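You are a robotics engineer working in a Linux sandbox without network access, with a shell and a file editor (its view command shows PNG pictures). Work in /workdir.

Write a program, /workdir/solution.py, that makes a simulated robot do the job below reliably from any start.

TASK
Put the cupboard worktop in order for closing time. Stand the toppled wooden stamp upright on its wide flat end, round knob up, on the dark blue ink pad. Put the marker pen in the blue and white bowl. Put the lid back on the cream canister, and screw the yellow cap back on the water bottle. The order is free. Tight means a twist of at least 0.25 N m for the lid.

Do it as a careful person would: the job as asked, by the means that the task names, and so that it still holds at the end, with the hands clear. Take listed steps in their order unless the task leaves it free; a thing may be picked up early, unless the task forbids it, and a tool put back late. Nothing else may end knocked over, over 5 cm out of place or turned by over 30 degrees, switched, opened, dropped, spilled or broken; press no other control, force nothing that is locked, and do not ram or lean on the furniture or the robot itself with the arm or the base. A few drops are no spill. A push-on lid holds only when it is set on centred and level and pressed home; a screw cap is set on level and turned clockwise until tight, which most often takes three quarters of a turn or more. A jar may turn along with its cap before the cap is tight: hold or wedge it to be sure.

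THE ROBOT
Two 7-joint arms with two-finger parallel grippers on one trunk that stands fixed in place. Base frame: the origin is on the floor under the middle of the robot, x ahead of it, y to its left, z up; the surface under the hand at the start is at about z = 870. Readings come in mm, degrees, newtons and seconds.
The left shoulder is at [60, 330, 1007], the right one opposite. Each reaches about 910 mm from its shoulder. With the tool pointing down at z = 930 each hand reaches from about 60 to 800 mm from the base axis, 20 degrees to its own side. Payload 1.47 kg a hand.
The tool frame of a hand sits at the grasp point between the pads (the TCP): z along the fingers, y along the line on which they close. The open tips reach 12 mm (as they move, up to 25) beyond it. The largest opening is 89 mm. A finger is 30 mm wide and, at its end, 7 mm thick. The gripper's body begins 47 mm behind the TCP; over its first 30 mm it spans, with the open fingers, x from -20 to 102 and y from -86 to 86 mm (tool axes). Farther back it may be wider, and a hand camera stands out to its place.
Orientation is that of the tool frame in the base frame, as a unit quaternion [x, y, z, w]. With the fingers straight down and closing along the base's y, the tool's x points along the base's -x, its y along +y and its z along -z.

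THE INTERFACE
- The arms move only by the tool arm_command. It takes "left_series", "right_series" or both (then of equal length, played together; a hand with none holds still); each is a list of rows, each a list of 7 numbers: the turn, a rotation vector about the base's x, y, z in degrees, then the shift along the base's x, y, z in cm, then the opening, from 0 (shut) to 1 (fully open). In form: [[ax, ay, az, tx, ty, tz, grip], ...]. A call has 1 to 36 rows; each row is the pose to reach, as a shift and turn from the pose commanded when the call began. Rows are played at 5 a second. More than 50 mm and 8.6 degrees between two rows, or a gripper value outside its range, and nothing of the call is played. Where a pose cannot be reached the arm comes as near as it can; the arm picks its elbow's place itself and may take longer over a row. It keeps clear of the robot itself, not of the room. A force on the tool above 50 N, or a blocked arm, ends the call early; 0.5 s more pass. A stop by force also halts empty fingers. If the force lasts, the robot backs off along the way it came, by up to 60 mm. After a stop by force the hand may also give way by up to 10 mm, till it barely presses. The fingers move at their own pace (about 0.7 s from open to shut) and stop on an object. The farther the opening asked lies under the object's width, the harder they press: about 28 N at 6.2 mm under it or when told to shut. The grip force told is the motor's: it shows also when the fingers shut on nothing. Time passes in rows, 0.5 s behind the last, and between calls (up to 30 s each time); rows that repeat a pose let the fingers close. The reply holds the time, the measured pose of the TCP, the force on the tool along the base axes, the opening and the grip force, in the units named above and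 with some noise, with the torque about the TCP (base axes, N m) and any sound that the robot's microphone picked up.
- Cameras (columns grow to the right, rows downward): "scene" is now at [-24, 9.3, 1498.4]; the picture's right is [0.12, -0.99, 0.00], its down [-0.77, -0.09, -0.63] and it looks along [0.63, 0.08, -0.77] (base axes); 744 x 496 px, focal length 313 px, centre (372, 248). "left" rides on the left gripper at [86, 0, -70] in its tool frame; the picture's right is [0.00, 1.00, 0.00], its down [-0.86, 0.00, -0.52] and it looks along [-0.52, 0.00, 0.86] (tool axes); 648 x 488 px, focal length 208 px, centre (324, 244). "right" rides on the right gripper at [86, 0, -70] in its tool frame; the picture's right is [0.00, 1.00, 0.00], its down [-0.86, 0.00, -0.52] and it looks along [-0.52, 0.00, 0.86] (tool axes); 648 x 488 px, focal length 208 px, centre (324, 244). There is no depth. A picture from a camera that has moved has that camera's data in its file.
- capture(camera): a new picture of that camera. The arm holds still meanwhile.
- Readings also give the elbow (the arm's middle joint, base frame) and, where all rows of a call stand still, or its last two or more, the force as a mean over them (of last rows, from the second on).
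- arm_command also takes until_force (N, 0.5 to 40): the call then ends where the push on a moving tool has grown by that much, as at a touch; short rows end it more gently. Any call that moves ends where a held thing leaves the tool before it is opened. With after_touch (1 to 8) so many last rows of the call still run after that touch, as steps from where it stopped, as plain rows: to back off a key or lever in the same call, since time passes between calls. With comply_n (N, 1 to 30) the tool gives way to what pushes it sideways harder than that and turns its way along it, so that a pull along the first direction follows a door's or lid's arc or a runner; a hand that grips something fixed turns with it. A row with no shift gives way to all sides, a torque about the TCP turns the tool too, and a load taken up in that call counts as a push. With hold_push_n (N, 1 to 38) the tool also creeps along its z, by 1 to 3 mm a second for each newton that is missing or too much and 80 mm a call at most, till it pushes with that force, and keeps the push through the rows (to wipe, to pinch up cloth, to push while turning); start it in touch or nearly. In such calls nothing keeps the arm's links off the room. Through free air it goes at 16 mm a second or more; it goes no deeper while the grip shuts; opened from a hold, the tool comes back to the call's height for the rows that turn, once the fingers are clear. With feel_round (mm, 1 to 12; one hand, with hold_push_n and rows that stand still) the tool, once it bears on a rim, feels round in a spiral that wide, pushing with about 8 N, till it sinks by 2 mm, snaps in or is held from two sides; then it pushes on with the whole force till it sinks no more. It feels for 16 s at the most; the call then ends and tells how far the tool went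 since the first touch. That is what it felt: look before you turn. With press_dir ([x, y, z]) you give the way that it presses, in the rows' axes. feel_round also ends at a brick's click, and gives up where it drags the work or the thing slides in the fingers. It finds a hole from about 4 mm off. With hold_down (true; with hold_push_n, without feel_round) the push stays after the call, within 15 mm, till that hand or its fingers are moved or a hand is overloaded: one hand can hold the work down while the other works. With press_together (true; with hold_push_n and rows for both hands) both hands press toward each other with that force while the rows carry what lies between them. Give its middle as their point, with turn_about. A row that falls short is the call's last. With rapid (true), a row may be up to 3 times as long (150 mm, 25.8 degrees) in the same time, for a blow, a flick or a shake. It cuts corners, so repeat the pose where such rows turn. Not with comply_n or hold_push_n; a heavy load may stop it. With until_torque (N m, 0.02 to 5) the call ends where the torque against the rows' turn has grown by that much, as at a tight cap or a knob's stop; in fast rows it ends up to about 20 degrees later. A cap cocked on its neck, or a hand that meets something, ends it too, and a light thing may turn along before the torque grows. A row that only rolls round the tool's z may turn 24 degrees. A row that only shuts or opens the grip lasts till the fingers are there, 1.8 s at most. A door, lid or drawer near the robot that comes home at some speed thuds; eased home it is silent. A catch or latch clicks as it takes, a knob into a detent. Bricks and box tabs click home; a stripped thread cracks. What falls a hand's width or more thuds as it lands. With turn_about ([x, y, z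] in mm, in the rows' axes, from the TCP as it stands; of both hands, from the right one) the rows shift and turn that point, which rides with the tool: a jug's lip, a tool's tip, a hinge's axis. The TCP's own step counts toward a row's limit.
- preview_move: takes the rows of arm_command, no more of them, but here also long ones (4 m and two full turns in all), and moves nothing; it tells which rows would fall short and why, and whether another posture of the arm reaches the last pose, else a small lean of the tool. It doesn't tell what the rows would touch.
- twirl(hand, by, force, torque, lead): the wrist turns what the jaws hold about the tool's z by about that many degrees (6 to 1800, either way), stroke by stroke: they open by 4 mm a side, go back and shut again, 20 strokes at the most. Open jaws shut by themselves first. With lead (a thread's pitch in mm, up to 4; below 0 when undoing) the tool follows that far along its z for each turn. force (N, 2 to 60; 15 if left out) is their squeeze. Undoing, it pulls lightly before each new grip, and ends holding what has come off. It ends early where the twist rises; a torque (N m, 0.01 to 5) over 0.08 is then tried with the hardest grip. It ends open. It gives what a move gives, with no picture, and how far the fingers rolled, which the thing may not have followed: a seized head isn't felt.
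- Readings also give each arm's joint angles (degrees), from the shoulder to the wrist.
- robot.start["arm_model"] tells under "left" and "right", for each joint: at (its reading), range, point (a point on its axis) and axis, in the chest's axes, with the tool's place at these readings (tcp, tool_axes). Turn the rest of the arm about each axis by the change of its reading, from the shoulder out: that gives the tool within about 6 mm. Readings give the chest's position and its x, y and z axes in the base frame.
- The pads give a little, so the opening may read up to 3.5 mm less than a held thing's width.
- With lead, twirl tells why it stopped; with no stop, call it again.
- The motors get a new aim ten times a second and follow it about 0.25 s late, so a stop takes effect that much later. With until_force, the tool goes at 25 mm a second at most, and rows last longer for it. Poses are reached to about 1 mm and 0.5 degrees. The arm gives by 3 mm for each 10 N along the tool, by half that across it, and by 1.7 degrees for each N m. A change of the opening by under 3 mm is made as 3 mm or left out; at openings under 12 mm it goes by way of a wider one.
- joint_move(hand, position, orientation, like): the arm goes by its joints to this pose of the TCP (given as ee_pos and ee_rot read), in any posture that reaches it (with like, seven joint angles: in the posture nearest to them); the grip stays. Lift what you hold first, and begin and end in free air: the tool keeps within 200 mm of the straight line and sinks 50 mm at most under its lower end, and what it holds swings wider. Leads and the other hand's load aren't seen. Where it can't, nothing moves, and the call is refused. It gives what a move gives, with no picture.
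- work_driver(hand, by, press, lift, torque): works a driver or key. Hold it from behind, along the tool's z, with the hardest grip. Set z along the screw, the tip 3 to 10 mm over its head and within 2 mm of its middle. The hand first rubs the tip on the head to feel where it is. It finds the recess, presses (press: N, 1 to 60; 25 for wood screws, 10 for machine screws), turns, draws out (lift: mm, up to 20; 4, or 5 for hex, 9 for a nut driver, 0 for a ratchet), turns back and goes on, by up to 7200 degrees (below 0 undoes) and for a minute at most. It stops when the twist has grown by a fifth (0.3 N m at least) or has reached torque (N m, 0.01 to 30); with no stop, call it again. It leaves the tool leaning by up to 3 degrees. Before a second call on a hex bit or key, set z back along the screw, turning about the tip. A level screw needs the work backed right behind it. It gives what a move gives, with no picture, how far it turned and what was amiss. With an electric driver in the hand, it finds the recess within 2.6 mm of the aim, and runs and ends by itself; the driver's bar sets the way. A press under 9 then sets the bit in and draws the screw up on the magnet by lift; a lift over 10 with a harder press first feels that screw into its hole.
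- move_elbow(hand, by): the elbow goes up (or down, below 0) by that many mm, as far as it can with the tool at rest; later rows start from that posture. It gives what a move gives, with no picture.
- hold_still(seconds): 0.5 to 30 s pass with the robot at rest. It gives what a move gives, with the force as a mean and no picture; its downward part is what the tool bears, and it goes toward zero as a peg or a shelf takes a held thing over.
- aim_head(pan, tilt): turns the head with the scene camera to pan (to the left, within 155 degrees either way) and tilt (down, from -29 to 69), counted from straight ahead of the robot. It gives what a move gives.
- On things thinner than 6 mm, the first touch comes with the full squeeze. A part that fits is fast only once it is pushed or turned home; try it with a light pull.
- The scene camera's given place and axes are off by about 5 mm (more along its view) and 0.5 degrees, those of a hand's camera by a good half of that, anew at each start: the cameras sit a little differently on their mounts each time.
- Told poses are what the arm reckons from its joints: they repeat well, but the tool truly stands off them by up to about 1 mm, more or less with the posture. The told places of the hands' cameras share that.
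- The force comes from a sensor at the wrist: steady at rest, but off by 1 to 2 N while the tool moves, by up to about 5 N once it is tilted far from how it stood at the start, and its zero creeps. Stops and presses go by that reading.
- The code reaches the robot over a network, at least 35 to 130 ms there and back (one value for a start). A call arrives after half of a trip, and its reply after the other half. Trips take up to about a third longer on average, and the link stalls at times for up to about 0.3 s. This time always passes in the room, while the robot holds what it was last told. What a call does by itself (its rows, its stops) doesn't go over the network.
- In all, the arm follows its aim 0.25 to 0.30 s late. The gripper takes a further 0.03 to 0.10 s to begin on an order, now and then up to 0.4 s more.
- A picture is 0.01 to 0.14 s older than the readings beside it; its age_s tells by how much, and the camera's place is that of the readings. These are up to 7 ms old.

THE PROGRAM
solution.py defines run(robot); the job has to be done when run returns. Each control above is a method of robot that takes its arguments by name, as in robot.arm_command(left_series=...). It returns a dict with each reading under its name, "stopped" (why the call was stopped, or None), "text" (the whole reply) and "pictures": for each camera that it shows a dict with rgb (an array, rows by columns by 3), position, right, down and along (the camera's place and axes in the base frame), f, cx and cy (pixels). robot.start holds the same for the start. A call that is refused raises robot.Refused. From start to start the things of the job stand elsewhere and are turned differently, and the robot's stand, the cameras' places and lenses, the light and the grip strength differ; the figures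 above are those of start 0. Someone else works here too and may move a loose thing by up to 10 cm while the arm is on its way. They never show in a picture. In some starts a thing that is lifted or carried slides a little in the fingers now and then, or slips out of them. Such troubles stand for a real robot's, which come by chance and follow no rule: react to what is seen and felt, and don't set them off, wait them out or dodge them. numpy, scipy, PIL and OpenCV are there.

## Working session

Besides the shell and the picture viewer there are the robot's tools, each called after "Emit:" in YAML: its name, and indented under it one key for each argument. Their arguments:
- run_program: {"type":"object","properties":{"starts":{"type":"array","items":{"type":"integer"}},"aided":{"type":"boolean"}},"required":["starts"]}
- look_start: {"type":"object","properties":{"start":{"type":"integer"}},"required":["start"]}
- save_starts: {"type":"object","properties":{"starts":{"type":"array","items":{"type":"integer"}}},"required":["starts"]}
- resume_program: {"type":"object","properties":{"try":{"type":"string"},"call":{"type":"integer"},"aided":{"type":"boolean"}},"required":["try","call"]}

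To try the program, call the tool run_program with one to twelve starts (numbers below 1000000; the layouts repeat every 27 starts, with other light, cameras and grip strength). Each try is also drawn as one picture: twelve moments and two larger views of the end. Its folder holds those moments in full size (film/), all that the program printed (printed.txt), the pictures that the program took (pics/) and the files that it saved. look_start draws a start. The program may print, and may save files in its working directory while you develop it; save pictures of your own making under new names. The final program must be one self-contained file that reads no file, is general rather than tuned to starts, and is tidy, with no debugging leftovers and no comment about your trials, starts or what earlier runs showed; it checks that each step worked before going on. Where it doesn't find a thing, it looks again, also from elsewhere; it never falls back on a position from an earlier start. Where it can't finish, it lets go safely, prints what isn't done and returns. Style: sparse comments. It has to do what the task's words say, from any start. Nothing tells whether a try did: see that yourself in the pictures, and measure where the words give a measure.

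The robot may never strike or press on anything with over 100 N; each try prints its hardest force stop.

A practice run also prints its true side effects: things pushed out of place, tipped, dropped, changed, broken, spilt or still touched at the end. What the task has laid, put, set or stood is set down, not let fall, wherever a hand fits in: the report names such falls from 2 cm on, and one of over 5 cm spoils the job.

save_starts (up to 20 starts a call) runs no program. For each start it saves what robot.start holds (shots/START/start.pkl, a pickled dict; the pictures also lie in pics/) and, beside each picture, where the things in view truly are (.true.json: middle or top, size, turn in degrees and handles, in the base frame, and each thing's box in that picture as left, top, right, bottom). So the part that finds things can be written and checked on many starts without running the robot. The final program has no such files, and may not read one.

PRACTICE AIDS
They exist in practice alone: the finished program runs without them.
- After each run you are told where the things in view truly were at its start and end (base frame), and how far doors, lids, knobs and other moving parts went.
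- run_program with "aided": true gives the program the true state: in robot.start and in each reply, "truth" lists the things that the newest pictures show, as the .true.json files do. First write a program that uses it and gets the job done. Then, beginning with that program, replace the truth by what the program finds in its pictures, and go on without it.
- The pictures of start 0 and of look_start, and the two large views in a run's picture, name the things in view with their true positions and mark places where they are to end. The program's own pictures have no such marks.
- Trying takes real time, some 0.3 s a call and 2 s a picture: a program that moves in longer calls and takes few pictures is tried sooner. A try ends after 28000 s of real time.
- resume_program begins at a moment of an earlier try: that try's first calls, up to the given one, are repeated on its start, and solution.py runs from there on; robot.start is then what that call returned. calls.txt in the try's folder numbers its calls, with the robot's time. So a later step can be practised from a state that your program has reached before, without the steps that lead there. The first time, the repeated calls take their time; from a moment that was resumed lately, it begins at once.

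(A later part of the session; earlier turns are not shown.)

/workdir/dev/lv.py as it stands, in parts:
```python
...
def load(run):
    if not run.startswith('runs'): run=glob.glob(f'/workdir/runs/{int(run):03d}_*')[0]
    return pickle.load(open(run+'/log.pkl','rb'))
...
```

```bash
cd /workdir && cat src/48_tasks.py src/50_worker.py
```

```text
# ---------------------------------------------------------------- routes for the steps

ROUND = range(0, 360, 15)


def pointing_down(yaw):
    return spin(EZ * yaw) @ DOWN


def backed(pose, by):
    return pose.shifted(-by * pose.R[:, 2])


def pinch(point, R, openings, floor):
    """The tool pose that gets the pads as far round `point` as the floor allows, and how far that is."""
    corners = np.vstack([finger_corners(w) for w in openings]) @ R.T
    tip = tip_depth(openings[-1])
    room = point[2] - floor + (corners[:, 2] - tip * R[2, 2]).min()
    side = np.sign(R[2, 0])
    steps = lattice(np.arange(0, 12.1, 0.5), [0], np.arange(-9, 13.1, 0.5))
    spots = steps * [-side, 0, -1] + [0, 0, tip]
    fits = (spots @ R[2] - tip * R[2, 2]) <= room
    bite = np.where(fits, np.minimum(15 - steps[:, 0], steps[:, 2]) - 0.05 * steps[:, 0], -99)
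    return Pose(point - R @ spots[np.argmax(bite)], R), bite.max()


def parking(hand):
    def route(yaw):
        return [Pose(np.array([420, 420 * SIDE[hand], TOP + 400]),
                     spin(EZ * (yaw - 90 * SIDE[hand])) @ spin(EY * -22) @ DOWN)]
    return Task([(abs(yaw) / 5, yaw) for yaw in (0, -15, 15)], route, SPAN)


def looking_down(spot):
    def route(key):
        yaw, height = key
        R = pointing_down(yaw)
        return [Pose(at_height(spot, HIGH + height) - 30 * R[:, 0], R)]
    return Task([(k[1] / 10, k) for k in product(ROUND[::2], (10, 60))], route, SPAN)


def taking_from_above(at, name, height, width, opening):
    """Fingers straight down round a cap or a knob, their tips `height` over the thing's foot."""
    def route(yaw):
        grasp = Pose(at[name].p + EZ * (height + tip_depth(width)), pointing_down(yaw))
        return [grasp.shifted(EZ * 65), grasp]
    return Task([(0, yaw) for yaw in ROUND], route, opening, (name,))


def taking_cap(at):
    return taking_from_above(at, "cap", 2.5, 2 * CAP_R, 54)


def taking_lid(at):
    return taking_from_above(at, "lid", LID_CROWN + 3, 20, 46)


def holding_bottle(at, way, shift):
    def route(key):
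        turn, height = key
        hold = Pose(at["bottle"].p + EZ * height, np.c_[EZ, heading(way + turn - 90), heading(way + turn)])
        return [backed(hold, 85), hold, hold.shifted(shift)]
    return Task([(abs(k[0]) / 7 + abs(k[1] - 112) / 3, k) for k in product((0, -7, 7), (112, 104, 118))],
                route, SPAN, ("bottle",))


def carried(name, grasp):
    balls = cover(name)
    return np.c_[grasp(balls[:, :3]), balls[:, 3]]


def topping(at, name, grasp, rim, aside, level):
    """Brings a cap or a lid over its vessel; `grasp` is its pose in the tool frame."""
    def route(yaw):
        R = pointing_down(yaw) @ level
        seat = Pose(at[HOMES[name]].p + EZ * rim - R @ grasp.p, R)
        return [seat.shifted(EZ * 42 - aside * heading(bearing(R[:, 0]))), seat.shifted(EZ * 12), seat.shifted(-EZ * 16)]
    return Task([(0, yaw) for yaw in ROUND], route, 2 * CAP_R, (HOMES[name],), carried(name, grasp))


def capping(at, grasp):
    return topping(at, "cap", grasp, BOTTLE_H, 25, np.eye(3))


def lidding(at, grasp):
    return topping(at, "lid", grasp, CANISTER_H, 60, spin(np.degrees(np.cross(grasp.R[:, 2], -EZ))))


def pen_grasp(pen, key):
    along, pitch, roll, flip, opening = key
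    R = pen.R @ spin(EX * roll) @ spin(EY * pitch) @ pointing_down(flip)
    return pinch(pen(EX * along), R, (opening, 2 * PEN_R), pen.p[2] - PEN_R + 2)


def taking_pen(at, opening=40):
    def route(key):
        grasp = pen_grasp(at["pen"], key)[0]
        return [backed(grasp, 70), grasp]
    options = []
    for key in product((0, -22, 22, -44, 44), (0, -15, 15, -30, 30), (0, -7, 7), (0, 180), [opening]):
        bite = pen_grasp(at["pen"], key)[1]
        if bite > 1.5:
            options.append((abs(key[0]) / 5 + abs(key[1]) / 4 + abs(key[2]) + 3 * (7 - bite), key))
    return Task(options, route, opening, ("pen",))


def pen_rest(slope):
    """Where the middle of a sloping pen lies lowest in the bowl: its distance off the axis and its height."""
    line = np.linspace(PEN_R - PEN_HALF, PEN_HALF - PEN_R, 40)[:, None] * spin(EY * -slope)[:, 0]
    spots = lattice(np.arange(0, 34.0), [0], np.arange(45, 85.0))
    clear = solid_distance(("shell", BOWL_INSIDE), spots[:, None] + line).min(1) > PEN_R
    return min(spots[clear], key=lambda spot: spot[2] + 0.1 * spot[0])


def dropping_off_pen(at, grasp):
    rests = {slope: pen_rest(slope) for slope in (8, 20, 30)}
    upright = turn_between(np.eye(3), spin(EX * np.degrees(np.arctan2(-grasp.R[2, 1], -grasp.R[2, 2]))))
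    tool = Pose(np.zeros(3), spin(-upright)) @ grasp.inverse()

    def route(key):
        way, slope, end, roll = key
        frame = Pose(at["bowl"].p, spin(EZ * way))
        pen = frame @ Pose(rests[slope] + EZ * 3, spin(EY * -slope) @ spin(EX * roll) @ spin(EZ * end))
        release = pen @ tool
        return [release.shifted(EZ * 62), release, backed(release, 45).shifted(EZ * 15)]
    keys = product(ROUND, rests, (0, 180), (0, -20, 20, -40, 40))
    return Task([(abs(k[1] - 20) / 3 + abs(k[3]) / 6, k) for k in keys], route, 34, (), carried("pen", grasp))


def stamp_grasp(stamp, key):
    """A hold on the knob, the fingers closing across the handle and leaning toward the foot."""
    tilt, roll, flip = key
    axis = stamp.R[:, 2]
    if stamp.lean < 30:
        R = pointing_down(roll) @ spin(EY * tilt)
        return Pose(stamp(KNOB) - R[:, 2] * (tip_depth(31) - 14), R), 14
    R = spin(EZ * bearing(axis)) @ spin(EX * roll) @ spin(EY * tilt) @ pointing_down(flip)
    return pinch(stamp(KNOB - EZ * 2), R, (52, 31), stamp(KNOB)[2] - 16 + 3)


def taking_stamp(at):
    def route(key):
        grasp = stamp_grasp(at["stamp"], key)[0]
        return [backed(grasp, 65), grasp]
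    if at["stamp"].lean < 30:
        options = [(k[0] / 3, k) for k in product((0, 25), ROUND, [0])]
    else:
        options = [(abs(k[0] - 35) / 3 + abs(k[1]) / 1.5, k)
                   for k in product((10, 18, 26, 34, 42, 50), (0, -10, 10), (0, 180))]
    return Task(options, route, 52, ("stamp",))


def standing_stamp(at, grasp):
    def route(yaw):
        release = at["pad"] @ Pose(EZ * PAD_H, spin(EZ * yaw)) @ grasp.inverse()
        return [release.shifted(EZ * 40), release, backed(release, 55)]
    options = [(8 * abs(np.sin(np.radians(yaw))), yaw) for yaw in range(0, 360, 10)]
    return Task(options, route, 54, ("pad",), carried("stamp", grasp))




def putting_back(load):
    """Sets a thing down the way it lay, at or near the place that it came from."""
    def route(key):
        ahead, inward, yaw = key
        spot = load.source.p + [ahead, -inward * np.sign(load.source.p[1]), 0]
        release = Pose(spot, spin(EZ * yaw) @ load.source.R)
        return [release.shifted(EZ * 55), release.shifted(EZ * 10), backed(release, 60)]
    keys = product((0, 40, 80, 130), (0, 40, 80, 130), (0, -30, 30))
    return Task([(np.hypot(*k[:2]) / 4 + abs(k[2]) / 5, k) for k in keys], route, load.width + 22, (),
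                carried(load.name, load.grasp))
# ---------------------------------------------------------------- moving and looking

Load = namedtuple("Load", "name grasp width source")
WORKTOP = (190, 880, -520, 460)
SPHERE = np.vstack([lathe([(0.7, -0.7), (1, 0), (0.7, 0.7)], 8), EZ, -EZ])
FINDING_ORDER = ("canister", "bowl", "lid", "pad", "roll", "spray", "cap", "bottle", "stamp", "pen")


def around(p, reach):
    return p[0] - reach, p[0] + reach, p[1] - reach, p[1] + reach


def differs(name, a, b, by):
    points = np.vstack([cue.points for cue in KINDS[name].cues if cue.sign > 0])
    if KINDS[name].symmetry != 360:
        points = points[:1] * 0
    return np.linalg.norm(a(points) - b(points), axis=1).max() > by


class Worker:
    """The robot, and what it knows of the worktop."""

    def __init__(self, robot):
        self.robot, self.state = robot, dict(robot.start)
        chest = Pose(np.array(self.state["chest position"]), np.array(self.state["chest axes"]).T)
        self.arms = {hand: Arm(self.state["arm_model"][hand], chest) for hand in HANDS}
        self.mounts = {camera: np.zeros(6) for camera in ("scene", *HANDS)}
        self.seats = {hand: self.tool(hand).inverse()(self.state["pictures"][hand]["position"]) for hand in HANDS}
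        self.aims = {hand: self.tool(hand) for hand in HANDS}
        self.grips = dict.fromkeys(HANDS, SPAN)
        self.at, self.loads = {}, {}
        self.placed, self.parked, self.calibrated = set(), set(), set()
        self.wall, self.sounds = np.inf, ""

    def call(self, control, **arguments):
        try:
            reply = getattr(self.robot, control)(**arguments)
        except self.robot.Refused as refusal:
            raise Trouble(f"{control} was refused: {refusal}")
        self.state.update(reply)
        self.sounds += reply.get("heard", "") + " "
        return reply

    def tool(self, hand):
        return Pose(np.array(self.state[hand + "_ee_pos"], float),
                    Rotation.from_quat(self.state[hand + "_ee_rot"]).as_matrix())

    def joints(self, hand):
        return np.array(self.state[hand + "_joint angles"], float)

    def opening(self, hand):
        return self.state[hand + "_opening"]

    def held(self, hand):
        return self.tool(hand) @ self.loads[hand].grasp

    def play(self, hand, steps, **guards):
        grip = float(np.clip(self.grips[hand] / SPAN, 0, 1))
        rows = [[*map(float, turn), *map(float, shift / 10), grip] for turn, shift in steps]
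        reply = self.call("arm_command", **{hand + "_series": rows}, **guards)
        aim = Pose(self.aims[hand].p + steps[-1][1], spin(steps[-1][0]) @ self.aims[hand].R)
        lost = reply["stopped"] or "hold_push_n" in guards or np.linalg.norm(aim.p - self.tool(hand).p) > 8
        self.aims[hand] = self.tool(hand) if lost else aim
        self.check_load(hand)
        return reply

    def stand(self, hand, rows, **guards):
        return self.play(hand, [(0 * EZ, 0 * EZ)] * rows, **guards)

    def move(self, hand, goal, pace=40.0, feel=None):
        """Moves the tool straight to a pose, `pace` mm a row; with `feel` (N), tells whether a touch ended it."""
        self.parked.discard(hand)
        for _ in range(3):
            shift, turn = goal.p - self.aims[hand].p, turn_between(self.aims[hand].R, goal.R)
            size = max(np.linalg.norm(shift) / pace, np.linalg.norm(turn) / min(8, pace / 2))
            if size < 0.01:
                return False
            count = int(size) + 1
            steps = [(turn * t, shift * t) for t in np.minimum(np.arange(1, count + 2) / count, 1)[:36]]
            stopped = self.play(hand, steps, **({"until_force": feel} if feel else {}))["stopped"]
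            if stopped and not feel:
                raise Trouble(f"the {hand} hand was stopped: {stopped}")
            if stopped or (count <= 36 and np.linalg.norm(self.tool(hand).p - goal.p) <= 8):
                return bool(stopped)
        raise Trouble(f"the {hand} hand fell short of its goal")

    def settle(self, hand, goal):
        for _ in range(3):
            here = self.tool(hand)
            if np.linalg.norm(goal.p - here.p) < 0.8 and np.linalg.norm(turn_between(here.R, goal.R)) < 0.6:
                break
            self.aims[hand] = here
            self.move(hand, goal, 15)

    def spread(self, hand, opening):
        self.grips[hand] = opening
        self.stand(hand, 2)

    def check_load(self, hand):
        load = self.loads.get(hand)
        if load and self.opening(hand) < load.width / 2:
            del self.loads[hand]
            raise Trouble(f"the {load.name} slipped out of the fingers")

    def room(self, hand, without=(), other=None):
        other = self.joints(OTHER[hand]) if other is None else other
        things = {name: pose for name, pose in self.at.items() if name not in without}
        balls = self.arms[OTHER[hand]].balls(other, SPAN)
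        balls[:4, 3] += 50  # The controller keeps this far from the other upper arm.
        return Room(things, self.wall, balls)

    def plan(self, hand, task):
        return plan(hand, self.arms[hand], self.room(hand), task, self.joints(hand))

    def set_out(self, way, opening):
        """Follows a plan up to the pose over its route."""
        hand, (raised, entry, _) = way.hand, way.lead
        pace = 28 if hand in self.loads else 42
        if np.linalg.norm(raised.p - self.tool(hand).p) > 8:
            self.move(hand, raised, pace)
        if hand not in self.loads:
            self.grips[hand] = opening
        if way.posture is None:
            self.move(hand, entry, pace)
            return
        self.parked.discard(hand)
        stopped = self.call("joint_move", hand=hand, position=entry.p.tolist(), like=way.posture.tolist(),
                            orientation=Rotation.from_matrix(entry.R).as_quat().tolist())["stopped"]
        self.aims[hand] = self.tool(hand) if stopped else entry
        self.stand(hand, 1)
        if stopped:
            raise Trouble(f"the {hand} arm was stopped: {stopped}")

    def go(self, hand, task):
        way = self.plan(hand, task)
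        if way is None:
            raise Trouble(f"no free way for the {hand} arm")
        self.set_out(way, task.opening)
        self.move(hand, way.lead[2], 28)
        return task.route(way.key)

    def park(self, hand):
        if hand not in self.parked:
            task = parking(hand)
            if hand in self.loads:
                task = task._replace(load=carried(*self.loads[hand][:2]))
            self.go(hand, task)
            self.parked.add(hand)

    def view(self, camera, picture, floor=0.0):
        """A picture without what the arms cover of things that are higher than `floor`."""
        parts = []
        for hand in HANDS:
            if hand == camera:
                picture = {**picture, "position": self.tool(hand)(self.seats[hand])}
                parts += [self.tool(hand)(part) for part in gripper_parts(self.opening(hand))]
            else:
                balls = self.arms[hand].balls(self.joints(hand), self.opening(hand))
                parts += [ball[:3] + ball[3] * SPHERE for ball in balls if ball[2] + ball[3] > floor]
        view = View(camera, picture, self.mounts[camera])
        if camera in HANDS and camera not in self.calibrated and self.opening(camera) > SPAN - 0.6:
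            self.calibrate(camera, view)
        return view.hiding(parts)

    def calibrate(self, hand, view):
        """Finds how a hand's camera sits on its mount from where it sees the open fingers."""
        if fit({"fingers": self.tool(hand)}, [view], [0] * 6, [hand], (12, 6, 3, 1.5))[1]["fingers"] > 0.45:
            self.calibrated.add(hand)
        else:
            view.mount[:] = 0

    def look(self, camera, floor=0.0):
        return self.view(camera, self.call("capture", camera=camera)["pictures"][camera], floor)

    def past_loads(self, view):
        return view.hiding([self.held(hand)(np.vstack([o.points for o in KINDS[load.name].outlines]))
                            for hand, load in self.loads.items() if load.name != "bottle"])

    def find(self, name, views, area=WORKTOP, least=0.5):
        others = Room({n: pose for n, pose in self.at.items() if n != name and not self.together(n, name)})
        found = [search(name, views, area, TOP, others)]
        if name in ("stamp", "cap", "pen") and "pad" in self.at:
            found.append(search(name, views, around(self.at["pad"].p, 60), TOP + PAD_H, others))
        if name == "lid" and name in self.placed:
            found.append(search(name, views, area, TOP + LID_SEAT, others))
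        found = [fit({name: pose}, views)[0][name] for pose in found if pose]
        best = max(found, key=lambda pose: score(name, pose, views)[0], default=None)
        return best if best and score(name, best, views)[0] > least else None

    def together(self, a, b):
        return any({a, b} == {name, HOMES[name]} for name in self.placed)

    def loose(self):
        """The things that can be looked for; of two that are put together, one leads."""
        led = {"cap": "cap", "lid": "canister", "pen": "pen", "stamp": "stamp"}
        skip = [led[name] for name in self.placed] + [load.name for load in self.loads.values()]
        return [name for name in FINDING_ORDER if name not in skip]

    def note(self, name, pose):
        for other in self.at:
            if self.together(name, other):
                self.at[other] = self.at[other].shifted((pose.p - self.at[name].p) * [1, 1, 0])
        self.at[name] = pose

    def survey(self, views, names=None):
        """Finds things anew, and returns those that these views do not show."""
        missing = []
        for name in names or self.loose():
            pose = self.find(name, views)
            if pose:
                self.note(name, pose)
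            else:
                missing.append(name)
        backs = {"bowl": BOWL_R, "spray": 40, "lid": LID_R, "bottle": BOTTLE_R, "canister": CANISTER_R}
        self.wall = max([self.at[n].p[0] + size for n, size in backs.items() if n in self.at] + [740])
        return missing

    def refresh(self, views):
        """Follows up things that have left their places, and tells whether there were any."""
        changed = False
        for name in self.loose():
            value, seen = score(name, self.at[name], views) if name in self.at else (0, 0)
            if seen and value < 0.3:
                found = self.find(name, views, around(self.at[name].p, 140), 0.6)
                if found and differs(name, self.at[name], found, 12):
                    self.note(name, found)
                    changed = True
        return changed

    def locate(self, name, views):
        """Measures where a thing is from close by."""
        slack = (30, 30, 4, 6, 6, 30) if name == "stamp" else (30, 30, 0, 0, 0, 30)
        for pose in (self.at[name], None):
            pose = pose or self.find(name, views, around(self.at[name].p, 140), 0.4)
            if pose:
                poses, quality = fit({name: pose}, views, slack)
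                if quality[name] > 0.4 and score(name, poses[name], views)[0] > 0.35:
                    self.at[name] = poses[name]
                    return
        raise Trouble(f"the {name} is not where it was")

    def measure_load(self, hand, view):
        """Measures how the held thing sits in the fingers."""
        load, tool = self.loads[hand], self.tool(hand)
        slack = {"cap": (6, 6, 2, 0, 0, 0), "lid": (6, 6, 1.5, 6, 6, 0)}.get(load.name, (6, 6, 6, 12, 12, 12))
        poses, quality = fit({load.name: tool @ load.grasp}, [view], slack, reaches=(12, 6, 3, 1.5))
        if quality[load.name] < 0.3:
            raise Trouble(f"the {load.name} does not sit in the fingers as it should")
        self.loads[hand] = load._replace(grasp=tool.inverse() @ poses[load.name])

    def look_down(self, spots):
        """Pictures from over each spot and over its mirror image."""
        views = []
        for hand in HANDS:
            for x, y in spots:
                self.go(hand, looking_down((x, y * SIDE[hand])))
                views.append(self.look(hand))
            self.park(hand)
        return views

    def overview(self):
        for hand in HANDS:
            self.park(hand)
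        return [self.look(camera) for camera in self.mounts]

    def take_stock(self, first=False):
        """Looks over the whole worktop, and again from other places while something is missing."""
        views = self.overview()
        if first:
            self.survey(views)
        views += self.look_down([(450, 150)])
        if first:
            self.survey(views)
            marks = {n: self.at[n] for n in ("canister", "lid", "pad", "cap", "bottle") if n in self.at}
            fit(marks, views, cameras=["scene"], reaches=(14, 8, 4, 3))
        missing = self.survey(views)
        for spots in ([(620, 130), (330, 110)], [(600, 340), (340, 330)]):
            if set(missing) - {"roll"}:
                missing = self.survey(self.look_down(spots), missing)

    def get_ready(self):
        self.survey([self.view(*item) for item in self.robot.start["pictures"].items()])
        self.call("aim_head", pan=0, tilt=48)
        self.take_stock(first=True)
```

```bash
cd /workdir && cat src/60_jobs.py; cat dev/build.sh dev/log.py
```

```text
# ---------------------------------------------------------------- the jobs

WIDTHS = {"cap": (27, 35), "lid": (14, 25), "pen": (13, 22), "stamp": (22, 34), "bottle": (52, 68)}


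class Tidier(Worker):
    def approach(self, hand, name, make_task, choose=None):
        """Goes to the start of a route aimed at a thing, watching for changes; returns the route as seen from there."""
        for _ in range(4):
            task = make_task()
            way = choose() if choose else self.plan(hand, task)
            if way is None:
                raise Trouble(f"no free way to the {name}")
            self.set_out(way, task.opening)
            views = [self.past_loads(self.look(camera)) for camera in (hand, "scene")]
            if self.refresh(views):
                continue
            planned = self.at[name]
            self.move(hand, way.lead[2], 24)
            view = self.look(hand, TOP + RING_H if name == "bottle" and hand in self.loads else 0.0)
            if hand in self.loads:
                self.measure_load(hand, view)
            self.locate(name, [self.past_loads(view)])
            if not differs(name, planned, self.at[name], 12):
                return make_task().route(way.key)
        raise Trouble(f"the {name} does not stay in place")

    def close_on(self, hand, name, route):
        self.move(hand, route[0], 15)
        self.move(hand, backed(route[1], 30), 15)
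        if self.move(hand, route[1], 4, feel=4) and np.linalg.norm(self.tool(hand).p - route[1].p) > 4:
            raise Trouble(f"the fingers met something on their way to the {name}")
        self.settle(hand, route[1])
        self.spread(hand, 0)
        low, high = WIDTHS[name]
        if not low < self.opening(hand) < high:
            raise Trouble(f"the fingers missed the {name}")
        tool = self.tool(hand)
        self.loads[hand] = Load(name, tool.inverse() @ self.at[name], self.opening(hand), tool)

    def let_go(self, hand, opening):
        self.at[self.loads[hand].name] = self.held(hand)
        del self.loads[hand]
        self.spread(hand, opening)

    def best_pick(self, hand, name, taking, placing):
        """A plan to take a thing in such a way that it can then be put in its place."""
        task, best = taking(self.at), None
        for _ in range(8):
            pick = self.plan(hand, task)
            if pick is None or (best and pick.cost > best.cost - 20):
                break
            grasp = task.route(pick.key)[-1].inverse() @ self.at[name]
            place = plan(hand, self.arms[hand], self.room(hand, [name]), placing(self.at, grasp), pick.final)
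            if place:
                best = cheapest([best, pick._replace(cost=pick.cost + place.cost)])
            task = task._replace(options=[option for option in task.options if option[1] != pick.key])
        return best

    def take(self, name, taking, placing, hands=HANDS):
        picks = [cheapest(self.best_pick(hand, name, taking, placing) for hand in hands)]
        if picks[0] is None:
            raise Trouble(f"neither hand can bring the {name} to its place")
        hand = picks[0].hand
        route = self.approach(hand, name, lambda: taking(self.at),
                              lambda: picks.pop() if picks else self.best_pick(hand, name, taking, placing))
        self.close_on(hand, name, route)
        del self.at[name]
        self.move(hand, self.tool(hand).shifted(EZ * 35), 10)
        self.measure_load(hand, self.look(hand))
        return hand

    def bring(self, hand, placing, target):
        return self.approach(hand, target, lambda: placing(self.at, self.loads[hand].grasp))

    def choose_capping(self):
        """Which hand caps, from where the other holds the bottle, how far it draws it in, and which goes first."""
        options, bottle, cap = [], self.at["bottle"], Pose(EZ * 27, DOWN)
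        for draw, swerve in [(0, 0)] + list(product((40, 80, 130), (0, -45, 45))):
            for hand in HANDS:
                holder, arm = OTHER[hand], self.arms[hand]
                shift = draw * heading(bearing(arm.points[0] - bottle.p) + swerve)
                path = np.linspace(bottle.p, bottle.p + shift, 8) + EZ * 8
                if draw and self.room(hand).gap(path, BOTTLE_R + 8, ["bottle"]).min() < 0:
                    continue
                for way in np.arange(0, 141, 20) * SIDE[hand]:
                    hold = self.plan(holder, holding_bottle(self.at, way, shift))
                    if hold is None:
                        continue
                    room = self.room(hand, other=hold.final)
                    room.things["bottle"] = bottle.shifted(shift)
                    top = plan(hand, arm, room, capping(room.things, cap))
                    if top is None:
                        continue
                    first = plan(hand, arm, room, taking_cap(self.at), self.joints(hand))
                    pick = first or self.plan(hand, taking_cap(self.at))
                    if pick:
                        cost = hold.cost + top.cost + pick.cost + draw / 2 + (0 if first else 45)
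                        options.append((cost, hand, way, shift, bool(first)))
            if options and min(option[0] for option in options) < 85 + draw / 2:
                break
        if not options:
            raise Trouble("the hands cannot get at the bottle together")
        return min(options, key=lambda option: option[0])[1:]

    def shift_bottle(self, hand, shift):
        if np.linalg.norm(shift) > 5:
            start = self.tool(hand)
            self.move(hand, start.shifted(EZ * 4), 4)
            self.move(hand, start.shifted(EZ * 4 + shift), 8)
            self.move(hand, start.shifted(shift), 2)
            self.note("bottle", self.at["bottle"].shifted(shift))

    def hold_bottle(self, hand, way, shift):
        self.close_on(hand, "bottle", self.approach(hand, "bottle", lambda: holding_bottle(self.at, way, shift)))
        self.shift_bottle(hand, shift)

    def release_bottle(self, hand):
        self.shift_bottle(hand, (self.loads[hand].source.p - self.tool(hand).p) * [1, 1, 0])
        self.let_go(hand, SPAN)
        self.move(hand, backed(self.tool(hand), 85), 15)

    def lower(self, hand, over, under):
        """Lowers the load till it touches, and returns the height of its foot over the worktop."""
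        self.move(hand, over, 10)
        self.settle(hand, over)
        if not self.move(hand, under, 2, feel=4):
            raise Trouble(f"nothing was felt under the {self.loads[hand].name}")
        return self.height(hand)

    def height(self, hand):
        return self.held(hand).p[2] - TOP

    def confirm(self, hand, name):
        """Makes sure that a thing has not moved while the hand came down to it."""
        expected = self.at[name]
        self.locate(name, [self.past_loads(self.look(hand))])
        if differs(name, expected, self.at[name], 10):
            raise Trouble(f"the {name} has moved")

    def twirl(self, hand, **arguments):
        stopped = self.call("twirl", hand=hand, **arguments)["stopped"]
        self.aims[hand] = self.tool(hand)
        return stopped

    def cap_is_home(self, holder):
        """Whether the holding hand's camera shows the cap level and right down on the neck."""
        poses = {"bottle": self.at["bottle"], "cap": self.at["bottle"].shifted(EZ * CAP_SEAT)}
        poses, quality = fit(poses, [self.look(holder)], (6, 6, 4, 5, 5, 0))
        rise = poses["cap"].p[2] - poses["bottle"](EZ * RING_H)[2] + RING_H - CAP_SEAT
        print("cap", round(rise, 1), round(poses["cap"].lean, 1), quality)
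        return quality["cap"] > 0.3 and rise < 1.5 and poses["cap"].lean < 5

    def screw_cap(self, hand, holder):
        if self.lower(hand, *self.bring(hand, capping, "bottle")[1:]) > BOTTLE_H - 3.5:
            self.stand(hand, 10, hold_push_n=8, feel_round=4)
            self.stand(hand, 5, hold_push_n=2)
        if not CAP_SEAT - 2 < self.height(hand) < BOTTLE_H - 3.5:
            raise Trouble("the cap does not go over the neck")
        load = self.loads.pop(hand)
        for _ in range(2):
            stopped = self.twirl(hand, by=720, force=15, torque=0.35, lead=3)
            if stopped:
                break
        grip = self.tool(hand)
        self.spread(hand, 54)
        self.move(hand, grip.shifted(EZ * 35), 10)
        if stopped and "torque asked for" in stopped and self.cap_is_home(holder):
            self.at["cap"] = self.at["bottle"].shifted(EZ * CAP_SEAT)
            self.placed.add("cap")
            return
        self.move(hand, grip, 4, feel=4)
        self.twirl(hand, by=-900, force=25, lead=-3)
        self.spread(hand, 0)
        if self.opening(hand) > WIDTHS["cap"][0]:
            self.loads[hand] = load
        raise Trouble("the cap did not screw down tight")

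    def cap_bottle(self):
        hand, way, shift, hold_first = self.choose_capping()
        holder = OTHER[hand]
        if hold_first:
            self.hold_bottle(holder, way, shift)
        self.take("cap", taking_cap, capping, [hand])
        if not hold_first:
            self.park(hand)
            self.hold_bottle(holder, way, shift)
        self.screw_cap(hand, holder)
        self.park(hand)
        self.release_bottle(holder)

    def lid_canister(self):
        hand = self.take("lid", taking_lid, lidding)
        route = self.bring(hand, lidding, "canister")
        self.sounds = ""
        if self.lower(hand, *route[1:]) > LID_SEAT + 8:
            self.stand(hand, 10, hold_push_n=10, feel_round=6)
            self.stand(hand, 5, hold_push_n=2)
        if self.height(hand) > LID_SEAT + 8:
            raise Trouble("the lid does not go over the rim")
        self.stand(hand, 14, hold_push_n=30)
        self.stand(hand, 8, hold_push_n=1)
        if self.sounds.rfind("snap") <= self.sounds.rfind("pop"):
            raise Trouble("the lid did not snap home")
        self.let_go(hand, 46)
        self.move(hand, self.tool(hand).shifted(EZ * 60), 15)
        self.locate("lid", [self.look(hand)])
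        if apart(self.at["lid"].p, self.at["canister"].p) > 8:
            raise Trouble("the lid is not on the canister")
        self.placed.add("lid")

    def put_pen_away(self):
        hand = self.take("pen", taking_pen, dropping_off_pen)
        over, release, away = self.bring(hand, dropping_off_pen, "bowl")
        self.move(hand, over, 15)
        if self.move(hand, release, 3, feel=3) and self.tool(hand).p[2] > release.p[2] + 12:
            raise Trouble("the pen met something over the bowl")
        self.confirm(hand, "bowl")
        self.let_go(hand, 34)
        self.move(hand, away, 10)
        view = self.look(hand)
        hollow = lattice(np.arange(-64, 65, 2), np.arange(-64, 65, 2), [BOWL_H - 8])
        hollow = view.pixels(self.at["bowl"](hollow[np.hypot(*hollow.T[:2]) < 64]))
        black = 4 * np.sum(sample(view.layers["dark"] * view.free, hollow) > 0.8)
        print("pen", black)
        if black < 80:
            del self.at["pen"]
            raise Trouble("the pen is not in the bowl")
        self.placed.add("pen")

    def stand_stamp(self):
        hand = self.take("stamp", taking_stamp, standing_stamp)
        over, release, _ = self.bring(hand, standing_stamp, "pad")
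        self.move(hand, over, 15)
        height = self.lower(hand, release.shifted(EZ * 12), release.shifted(-EZ * 8))
        self.confirm(hand, "pad")
        if height > PAD_H + 8:
            raise Trouble("the stamp met something over the pad")
        self.let_go(hand, 54)
        self.move(hand, backed(self.tool(hand), 55), 8)
        self.locate("stamp", [self.look(hand)])
        foot = self.at["pad"].inverse() @ self.at["stamp"]
        print("stamp", height, foot.p, foot.lean)
        if foot.lean > 12 or np.hypot(*foot.p[:2]) > 18:
            raise Trouble("the stamp does not stand on the pad")
        self.placed.add("stamp")

    def put_back(self, hand):
        load = self.loads[hand]
        _, over, _ = self.go(hand, putting_back(load))
        self.move(hand, over, 10)
        self.move(hand, over.shifted(-EZ * 30), 2, feel=4)
        self.let_go(hand, load.width + 22)
        self.move(hand, backed(self.tool(hand), 60), 10)

    def withdraw(self, hand):
        """Takes the hand out from among the things; what it holds is lifted."""
        tool = self.aims[hand] = self.tool(hand)
        if hand in self.loads and self.loads[hand].name == "bottle":
            self.release_bottle(hand)
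        elif hand in self.loads:
            self.move(hand, tool.shifted(EZ * np.clip(HIGH - 60 - tool.p[2], 0, 40)), 8)
        elif tool.p[2] < HIGH - 60:
            self.spread(hand, min(self.opening(hand) + 16, SPAN))
            self.move(hand, backed(tool, 85 if abs(tool.R[2, 2]) < 0.3 else 45), 10, feel=15)

    def recover(self):
        """Frees both hands, takes stock anew and sets down what is still held."""
        for hand in sorted(HANDS, key=lambda h: abs(self.tool(h).R[2, 2]), reverse=True):
            self.withdraw(hand)
            self.park(hand)
        self.take_stock()
        for hand in list(self.loads):
            self.put_back(hand)
            self.park(hand)

    def attempt(self, step):
        try:
            step()
        except Trouble as trouble:
            print(f"Trouble: {trouble}.")
            return False
        return True

    def tidy(self):
        jobs = {"cap": self.cap_bottle, "lid": self.lid_canister, "pen": self.put_pen_away, "stamp": self.stand_stamp}
        well = self.attempt(self.get_ready)
        for name in [name for repeats in (2, 2, 1) for name in jobs for _ in range(repeats)]:
            if not well and not any(self.attempt(self.recover) for _ in range(3)):
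                return
            well = True
            if name not in self.placed and name in self.at and HOMES[name] in self.at:
                well = self.attempt(jobs[name]) and self.attempt(lambda: self.refresh(self.overview()))


def run(robot):
    tidier = Tidier(robot)
    tidier.tidy()
    for name, home in HOMES.items():
        if name not in tidier.placed:
            print(f"Not done: the {name} is not on or in the {home}.")
#!/bin/bash
# usage: build.sh [extra files...]
cd /workdir
python3 - "$@" <<'P'
import glob,sys
parts=[open(f).read().strip('\n') for f in sorted(glob.glob('src/*.py'))]
open('solution.py','w').write('\n\n\n'.join(parts)+'\n'+''.join(open(f).read() for f in sys.argv[1:]))
P
python3 -c "import ast;ast.parse(open('/workdir/solution.py').read())" && wc -l solution.py


# ---- development logging (not part of the final program)
import pickle as _pk, traceback as _tb, time as _tm
_real_run = run
_LOG = []
def _ev(kind, **kw): _LOG.append(dict(kind=kind, **kw))
def _plain(x):
    if isinstance(x, Pose): return ("pose", x.p.copy(), x.R.copy())
    if isinstance(x, Load): return ("load", x.name, _plain(x.grasp), x.width)
    if isinstance(x, dict): return {k: _plain(v) for k, v in x.items()}
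    if isinstance(x, np.ndarray): return x.copy()
    return x
def _wrap(cls, name):
    inner = getattr(cls, name)
    def outer(self, *a, **k):
        _ev("in", fn=name, args=[x for x in a if isinstance(x, (str, int, float))])
        try:
            return inner(self, *a, **k)
        except Trouble as t:
            _ev("trouble", fn=name, text=str(t)); raise
        finally:
            _ev("out", fn=name, args=[x for x in a if isinstance(x, (str, int, float))], at=_plain(self.at), loads=_plain(self.loads), mounts=_plain(self.mounts))
    setattr(cls, name, outer)
for _n in ("survey", "refresh", "locate", "measure_load", "get_ready", "close_on", "park", "approach", "take", "cap_bottle", "lid_canister", "put_pen_away", "stand_stamp", "recover", "choose_capping", "put_back", "take_stock", "screw_cap", "confirm"):
    if hasattr(Tidier, _n): _wrap(Tidier, _n)
_call = Worker.call
def _logged(self, control, **a):
    r = _call(self, control, **a)
    rec = {k: v for k, v in r.items() if k != "pictures"}
    pics = {c: {**p, "rgb": cv2.imencode(".png", p["rgb"])[1]} for c, p in (r.get("pictures") or {}).items()}
    _ev("call", control=control, args={k: (v[-1], len(v)) if k.endswith("series") else v for k, v in a.items()}, reply=rec, pics=pics,
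        state={k: v for k, v in self.state.items() if k.startswith(("left", "right"))}, cpu=_tm.process_time(),
        at=_plain(self.at), loads=_plain(self.loads), mounts=_plain(self.mounts))
    return r
Worker.call = _logged
def run(robot):
    _ev("start", state={k: v for k, v in robot.start.items()})
    try:
        _real_run(robot)
    except Exception:
        print(_tb.format_exc()[-1500:])
    finally:
        _pk.dump(_LOG, open("log.pkl", "wb"))
```

```bash
cd /workdir && cat dev/lv.py dev/rs.py && python3 - <<'P'
import pickle,glob,collections
keys=collections.Counter()
ex={}
for f in sorted(glob.glob('runs/01[0-5]*/log.pkl')):
    L=pickle.load(open(f,'rb'))
    for e in L:
        if e['kind']=='call':
            for k,v in e['reply'].items():
                keys[k]+=1; ex.setdefault(k,(f,v))
for k,c in keys.items():
    if c<300: print(c,repr(k),str(ex[k])[:300])
P
```

```text
"""lv.py RUN [t|e|p idx...]  timeline / errors / pictures"""
from vt import *
def load(run):
    if not run.startswith('runs'): run=glob.glob(f'/workdir/runs/{int(run):03d}_*')[0]
    return pickle.load(open(run+'/log.pkl','rb'))
def P(x): return Pose(x[1],x[2])
def captures(L):
    out=[]; n=0
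    for i,e in enumerate(L):
        if e['kind']=='call':
            n+=1
            if e['pics']:
                nxt=next((x for x in L[i+1:] if x['kind']=='call' and not x['pics']),None) or [x for x in L if 'at' in x][-1]
                out.append((n,e,nxt))
    return out
def worker(L):
    class Rb: start=L[0]['state']
    return Tidier(Rb)
def getview(L,e,mounts=None,w=None):
    w=w or worker(L); w.state.update(e['state']); cam,pic=next(iter(e['pics'].items())); pic={**pic,'rgb':cv2.imdecode(pic['rgb'],1)}
    if mounts is not None: w.mounts=mounts
    v=w.view(cam,pic); v.rgb=pic['rgb']; return v,w
def truth(tr):
    out={}
    for t in tr or []:
        n=t['name']
        if n=='lid': n='cap' if t['size'][0]<50 else 'lid'
        else: n={v:k for k,v in NM.items()}.get(n,n)
        out[n]=t
    return out
MID={'cap':6.6,'bottle':106.5,'canister':67.5,'lid':22,'pad':6.5,'bowl':34,'pen':0,'stamp':39,'spray':135,'roll':26}
def timeline(L,lo=0,hi=9999):
    n=0; T={}; cpu=0
    for e in L:
        if e['kind']=='call':
            n+=1; r=e['reply']; a=e['args']; T.update(truth(r.get('truth'))); dc=e['cpu']-cpu; cpu=e['cpu']; s=e['state']
            if not lo<=n<=hi: continue
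            h=a.get('hand') or ('left' if 'left_series' in a else 'right' if 'right_series' in a else None)
            o=f"{n:3d} t{r.get('time',0):6.1f} "+(f'[cpu {dc:.0f}] ' if dc>1.5 else '')+e['control'][:7]+' '+a.get('camera','')
            if h:
                s=e['state']; o+=f"{h[0]} {s[h+'_ee_pos']} F{s[h+'_force']} op{s[h+'_opening']} "+' '.join(f'{k}={v}' for k,v in a.items() if k in('until_force','hold_push_n','feel_round','until_torque','by'))
            extra={k:v for k,v in r.items() if k not in('truth','text','time','taken') and not k.startswith(('left','right','chest','head','stopped'))}
            print(o,(r.get('stopped') or '')[:90],extra or '')
        elif lo<=n<=hi:
            if e['kind']=='trouble': print('      TROUBLE',e['fn'],e['text'])
            elif e['kind']=='in' and e['fn'] not in('locate','measure_load','refresh','survey'): print('   >',e['fn'],*e['args'])
            elif e['kind']=='out':
                def err(name,pose):
                    c=pose(EZ*MID[name]); return f"{name} {c}"+(f" err {c-np.array(T[name]['centre'])}" if name in T else '')
                if e['fn']=='locate' and e['args'][0] in e['at']: print('      located',err(e['args'][0],P(e['at'][e['args'][0]])))
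                if e['fn']=='measure_load' and e['args'][0] in e['loads']:
                    h=e['args'][0]; l=e['loads'][h]; g=P(l[2]); tool=Pose(np.array(s[h+'_ee_pos']),Rotation.from_quat(s[h+'_ee_rot']).as_matrix())
                    print('      load',g.p,Rotation.from_matrix(g.R).as_rotvec(degrees=True),err(l[1],tool@g),'lean %.1f'%(tool@g).lean,T.get(l[1],{}).get('tilt',''))
                if e['fn']=='get_ready':
                    for k,v in e['at'].items(): print('      ',err(k,P(v)))
                    print('      ',{k:np.round(v,2).tolist() for k,v in e['mounts'].items()})
def pictures(L,ix,scale=0.7,cols=3,plain=False):
    ims=[];tags=[]
    for n,e,nxt in captures(L):
        if n in ix or not ix:
            v,w=getview(L,e,nxt['mounts']); poses={k:P(x) for k,x in nxt['at'].items()}
            for h,l in nxt['loads'].items():
                if l[1]!='bottle': poses[l[1]]=w.tool(h)@P(l[2])
            ims.append(v.rgb if plain else overlay(v,poses)); tags.append(f'{n} {v.camera}')
    mont(ims,min(cols,len(ims)),'/tmp/m.png',scale,tags)
if __name__=='__main__':
    L=load(sys.argv[1]); mode=sys.argv[2]; ix=[int(a) for a in sys.argv[3:]]
    if mode=='t': timeline(L,*ix)
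    else: pictures(L,ix,1.0 if 0<len(ix)<=4 else 0.7,2 if 0<len(ix)<=4 else 3,mode=='r')
import sys; sys.path.insert(0,'/workdir/dev')
from lv import *
def restore(L,n=None):
    calls=[e for e in L if e['kind']=='call']; e=calls[-1 if n is None else n-1]
    w=worker(L); w.state.update(e['state']); w.calibrated=set(HANDS); w.mounts=e['mounts']
    w.at={k:P(v) for k,v in e['at'].items()}; w.loads={h:Load(l[1],P(l[2]),l[3],None) for h,l in e['loads'].items()}
    w.aims={h:w.tool(h) for h in HANDS}; w.wall=max(740,w.at['bowl'].p[0]+75)
    return w,e
if __name__=='__main__':
  for run in ('runs/015_start0','runs/015_start8'):
    L=load(run); w,e=restore(L); h=list(w.loads)[0]
    task=parking(h)._replace(load=carried(*w.loads[h][:2])); way=w.plan(h,task); q=w.joints(h)
    print(q,way.posture,way.cost,way.lead[0].p,way.lead[1].p)
    path=q+np.linspace(0,1,16)[:,None]*(way.posture-q); tcp,R=w.arms[h].chain(path)[:2]
    print(np.linalg.norm(tcp-np.linspace(tcp[0],tcp[-1],16),axis=1).max(),tcp[:,2].min(),np.degrees(np.arccos(-R[:,2,2])))
    n,e,nxt=captures(L)[-1]; w,e=restore(L,n); v,w=getview(L,e,None,w); v=w.past_loads(v)
    p,qq=fit({'bowl':w.at['bowl']},[v],(30,30,0,0,0,0)); print(p['bowl'].p,qq,score('bowl',p['bowl'],[v]),[support([c],p['bowl'].p[None],np.eye(3)[None],[v]) for c in KINDS['bowl'].cues])
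  L=load('runs/015_start2'); V=[]
  for n,e,nxt in captures(L)[:5]:
    w,_=restore(L,20); V.append(getview(L,e,None,w)[0])
  w,_=restore(L,20)
  for k,p in w.at.items(): print(k,np.round(score(k,p,V),2),support(KINDS[k].cues,p.p[None],p.R[None],V).T*100)
210 "left joints allow a turn about the tool's z of" ('runs/010_start0/log.pkl', [30.0, -320.0])
127 'left_mean force' ('runs/010_start0/log.pkl', [0.18, -0.21, 0.02])
127 'right_mean force' ('runs/010_start0/log.pkl', [0.16, 0.18, -0.02])
7 'right hand out of reach, approached as far as the arm can' ('runs/010_start0/log.pkl', "row 16 (row 16: the arm would meet the robot's body; short by 4.0 mm and 2.0 degrees)")
5 'stopped in row 10 (right hand)' ('runs/011_start0/log.pkl', "the force on the tool changed by as much as was asked; the commanded pose now lies on the row's line, as far along as the tool got")
6 'fingers rolled' ('runs/011_start0/log.pkl', 438.0)
6 'strokes' ('runs/011_start0/log.pkl', 5)
11 'heard' ('runs/011_start0/log.pkl', 'snap')
5 'stopped in row 16 (right hand)' ('runs/011_start0/log.pkl', "the force on the tool changed by as much as was asked; the commanded pose now lies on the row's line, as far along as the tool got")
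1 'stopped in row 4 (right hand)' ('runs/011_start0/log.pkl', "the force on the tool changed by as much as was asked; the commanded pose now lies on the row's line, as far along as the tool got")
1 'stopped in row 13 (right hand)' ('runs/012_start0/log.pkl', "the force on the tool changed by as much as was asked; the commanded pose now lies on the row's line, as far along as the tool got")
1 'stopped in row 17 (right hand)' ('runs/012_start0/log.pkl', "the force on the tool changed by as much as was asked; the commanded pose now lies on the row's line, as far along as the tool got")
1 'stopped in row 15 (right hand)' ('runs/013_start0/log.pkl', "the force on the tool changed by as much as was asked; the commanded pose now lies on the row's line, as far along as the tool got")
1 'stopped in row 14 (right hand)' ('runs/015_start0/log.pkl', "the force on the tool changed by as much as was asked; the commanded pose now lies on the row's line, as far along as the tool got")
1 'stopped in row 11 (right hand)' ('runs/015_start3/log.pkl', "the force on the tool changed by as much as was asked; the commanded pose now lies on the row's line, as far along as the tool got")
2 'the right tool went since the first touch' ('runs/015_start3/log.pkl', [-1.0, 4.1, -6.4])
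2 'stopped in row 6 (right hand)' ('runs/015_start3/log.pkl', "the force on the tool changed by as much as was asked; the commanded pose now lies on the row's line, as far along as the tool got")
1 'stopped in row 9 (right hand)' ('runs/015_start3/log.pkl', "the force on the tool changed by as much as was asked; the commanded pose now lies on the row's line, as far along as the tool got")
1 'stopped in row 7 (right hand)' ('runs/015_start3/log.pkl', "the force on the tool changed by as much as was asked; the commanded pose now lies on the row's line, as far along as the tool got")
1 'stopped in row 9 (left hand)' ('runs/015_start3/log.pkl', "the force on the tool changed by as much as was asked; the commanded pose now lies on the row's line, as far along as the tool got")
1 'stopped in row 12 (right hand)' ('runs/015_start8/log.pkl', "the force on the tool changed by as much as was asked; the commanded pose now lies on the row's line, as far along as the tool got")
```

```bash
cd /workdir && dev/build.sh dev/log.py && python3 dev/lv.py runs/015_start3 t | grep -n -A32 "> lid_canister" | cut -c1-230 | head -90; python3 dev/lv.py runs/015_start0 t | grep -B6 -A8 "hold_push_n=30" | cut -c1-230;  python3 dev/lv.py runs/015_start8 t | grep -B6 -A8 "hold_push_n=30" | cut -c1-230
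```

```text
1550 solution.py
120:   > lid_canister
121-   > take lid
122-   > approach right lid
123- 76 t 166.5 arm_com r [462.1, -381.0, 1270.3] F[0.0, -0.3, 0.2] op46.1   
124- 77 t   0.0 capture right  
125- 78 t   0.0 capture scene  
126- 79 t 170.4 arm_com r [620.2, -402.1, 987.8] F[0.2, 0.1, 0.2] op46.1   
127- 80 t   0.0 capture right  
128-      located lid [ 620.3 -402.6  892. ] err [ 0.3 -0.6  0. ]
129-   > close_on right lid
130- 81 t 171.6 arm_com r [620.1, -403.2, 988.1] F[0.1, -0.2, 0.3] op46.1   
131- 82 t 173.1 arm_com r [620.3, -402.4, 953.0] F[0.0, -0.1, -0.1] op46.1   
132- 83 t 175.6 arm_com r [620.2, -402.4, 923.3] F[0.2, 0.0, 0.4] op46.1 until_force=4  
133- 84 t 177.0 arm_com r [620.2, -402.4, 923.4] F[0.2, 0.0, 0.2] op20.3   
134- 85 t 178.7 arm_com r [620.3, -402.4, 958.4] F[0.5, -0.2, -0.5] op20.3   
135- 86 t   0.0 capture right  
136-      load [ 0.1  3.3 53.9] [ 139.9 -106.8    5.6] lid [ 619.2 -402.9  926.4] err [ 0.2 -0.9 -0.6] lean 5.4 5
137-   > approach right canister
138- 87 t 181.3 arm_com r [619.8, -402.4, 1101.1] F[0.2, -0.3, -0.1] op20.3   
139- 88 t 184.0 arm_com r [401.2, -317.8, 1101.1] F[0.6, -0.1, -0.2] op20.3   
140- 89 t   0.0 capture right  
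141- 90 t   0.0 capture scene  
142- 91 t   0.0 capture right  
143-      load [ 0.7  3.6 53.5] [ 139.7 -106.7    6.1] lid [ 403.  -318.5 1069.5] err [ 0.  -1.5  0.5] lean 0.4 1
144-      located canister [ 418.1 -375.8  937.5] err [ 0.1 -0.8  0.5]
145- 92 t 186.8 arm_com r [416.3, -375.0, 1070.2] F[0.4, 0.2, -0.2] op20.3   
146- 93 t 190.6 arm_com r [416.5, -375.4, 1044.9] F[0.9, -0.7, -1.1] op20.9 until_force=4 stopped in row 16 (right hand): the force on the tool changed by as much as was asked; the {'heard': 'snap'}
147- 94 t 194.1 arm_com r [420.2, -375.4, 1044.1] F[-6.2, -1.5, 29.5] op20.9 hold_push_n=30  
148- 95 t 196.3 arm_com r [416.6, -375.4, 1044.6] F[0.7, -0.2, -0.1] op20.9 hold_push_n=1  {'heard': 'pop'}
149-      TROUBLE lid_canister the lid did not snap home
150-   > recover
151- 96 t 198.4 arm_com r [417.1, -375.3, 1084.1] F[0.3, -0.4, -0.6] op20.9   
152-   > park right
--
184:   > lid_canister
185-   > take lid
186-   > approach right lid
187-120 t 241.6 arm_com r [459.4, -381.9, 1272.5] F[0.1, -0.2, 0.0] op46.4   
188-121 t   0.0 capture right  
189-122 t   0.0 capture scene  
190-123 t 245.6 arm_com r [617.4, -403.8, 991.2] F[0.2, 0.3, -0.2] op46.4   
191-124 t   0.0 capture right  
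192-      located lid [ 625.  -403.2  895.1] err [ 1.  -1.2  3.1]
193-   > close_on right lid
194-125 t 246.8 arm_com r [622.3, -402.6, 991.7] F[0.0, 0.1, 0.1] op46.4   
195-126 t 248.3 arm_com r [622.5, -402.9, 957.0] F[0.4, 0.3, 0.1] op46.4   
196-127 t 250.8 arm_com r [622.6, -402.9, 926.4] F[0.4, 0.1, 0.0] op46.4 until_force=4  
197-128 t 251.8 arm_com r [622.7, -403.1, 926.8] F[0.2, 0.1, -0.2] op46.4   
198-129 t 253.3 arm_com r [622.7, -403.0, 926.8] F[0.4, 0.2, -0.1] op20.3   
199-130 t 254.9 arm_com r [622.6, -402.9, 962.0] F[0.3, -0.1, -0.7] op20.3   
200-131 t   0.0 capture right  
201-      load [ 0.5  0.4 56. ] [ 141.9 -109.     2.5] lid [ 623.1 -403.3  928. ] err [ 1.1 -1.3  1. ] lean 1.9 0
202-   > approach right canister
203-132 t 257.5 arm_com r [622.5, -403.0, 1103.1] F[0.2, 0.3, -0.3] op20.3   
204-133 t 260.2 arm_com r [401.5, -316.6, 1103.0] F[0.5, -0.1, -0.5] op20.3   
205-134 t   0.0 capture right  
206-135 t   0.0 capture scene  
207-136 t   0.0 capture right  
208-      load [ 0.1  0.8 56.3] [-142.4  109.3   -2.9] lid [ 402.5 -317.5 1068.7] err [-0.5 -1.5  0.7] lean 1.7 2
209-      located canister [ 418.3 -375.3  937.5] err [ 0.3 -0.3  0.5]
210-137 t 262.9 arm_com r [418.0, -373.6, 1073.5] F[0.3, 0.2, -0.5] op20.3   
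211-138 t 266.7 arm_com r [418.6, -373.8, 1049.1] F[0.2, -0.8, -0.7] op20.3 until_force=4 stopped in row 16 (right hand): the force on the tool changed by as much as was asked; the {'heard': 'snap'}
212-139 t 270.1 arm_com r [420.6, -374.4, 1043.4] F[-6.2, -0.4, 28.8] op21.2 hold_push_n=30  
213-140 t 272.4 arm_com r [418.9, -373.9, 1043.3] F[-0.5, -0.1, 0.5] op20.3 hold_push_n=1  
214-141 t 273.6 arm_com r [418.9, -373.9, 1043.3] F[0.4, -0.3, 0.3] op46.4   
215-142 t 275.5 arm_com r [418.6, -373.6, 1103.3] F[0.6, -0.2, 0.1] op46.4   
216-143 t   0.0 capture right  
 78 t   0.0 capture scene  
 79 t   0.0 capture right  
      load [ 0.9  2.2 52.5] [153.5 -88.6   3.3] lid [ 218.4 -146.4 1068.8] err [ 0.4 -0.4 -0.2] lean 0.7 1
      located canister [ 277.6 -161.7  937.5] err [0.6 0.3 0.5]
 80 t 154.1 arm_com r [276.0, -162.5, 1069.4] F[0.1, 0.1, -0.4] op20.7   
 81 t 157.8 arm_com r [275.8, -162.4, 1044.0] F[0.2, -0.9, 0.3] op20.4 until_force=4 stopped in row 16 (right hand): the force on the tool changed by as much as was asked; the {'heard': 'snap'}
 82 t 161.3 arm_com r [277.9, -160.4, 1043.8] F[-5.4, -4.3, 29.0] op20.4 hold_push_n=30  
 83 t 163.5 arm_com r [276.1, -161.9, 1043.5] F[0.0, 0.5, 0.8] op20.4 hold_push_n=1  
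 84 t 164.6 arm_com r [276.1, -161.9, 1043.4] F[0.4, -0.1, 0.0] op46.2   
 85 t 166.2 arm_com r [275.8, -162.4, 1103.3] F[0.3, -0.2, 0.0] op46.2   
 86 t   0.0 capture right  
      located lid [ 276.9 -161.  1012.9] err [-1.1  0.  -0.1]
   > park left
   > park right
 87 t 167.9 arm_com r [275.2, -162.7, 1270.0] F[0.4, 0.0, -0.1] op46.2   
      located canister [ 426.1 -305.7  937.5] err [0.1 0.3 0.5]
 80 t 171.4 arm_com r [426.2, -306.3, 1068.8] F[-0.4, -0.3, -0.5] op20.9   
 81 t 172.4 arm_com r [424.9, -304.1, 1070.4] F[-0.3, -0.4, -0.7] op20.9   
 82 t 173.4 arm_com r [426.4, -305.6, 1069.2] F[-0.3, -0.4, -0.6] op20.9   
 83 t 174.5 arm_com r [426.4, -305.5, 1069.0] F[-0.2, -0.4, -0.7] op20.9   
 84 t 178.3 arm_com r [426.3, -305.9, 1044.1] F[0.4, -0.7, 0.3] op20.9 until_force=4 stopped in row 16 (right hand): the force on the tool changed by as much as was asked; the {'heard': 'snap'}
 85 t 181.7 arm_com r [428.9, -305.5, 1043.8] F[-7.3, -2.2, 28.3] op20.9 hold_push_n=30  
 86 t 183.9 arm_com r [426.0, -305.4, 1043.9] F[0.4, -0.3, 0.3] op20.9 hold_push_n=1  
 87 t 185.2 arm_com r [426.1, -305.4, 1043.9] F[-0.2, -0.2, -0.1] op46.4   
 88 t 187.0 arm_com r [426.0, -305.5, 1103.6] F[-0.5, -0.3, -0.3] op46.4   
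 89 t   0.0 capture right  
      located lid [ 425.1 -305.3 1013.5] err [-0.9  0.7  0.5]
   > park left
   > park right
 90 t 189.0 arm_com r [425.8, -305.5, 1269.5] F[-0.4, -0.2, -0.1] op46.4   
```

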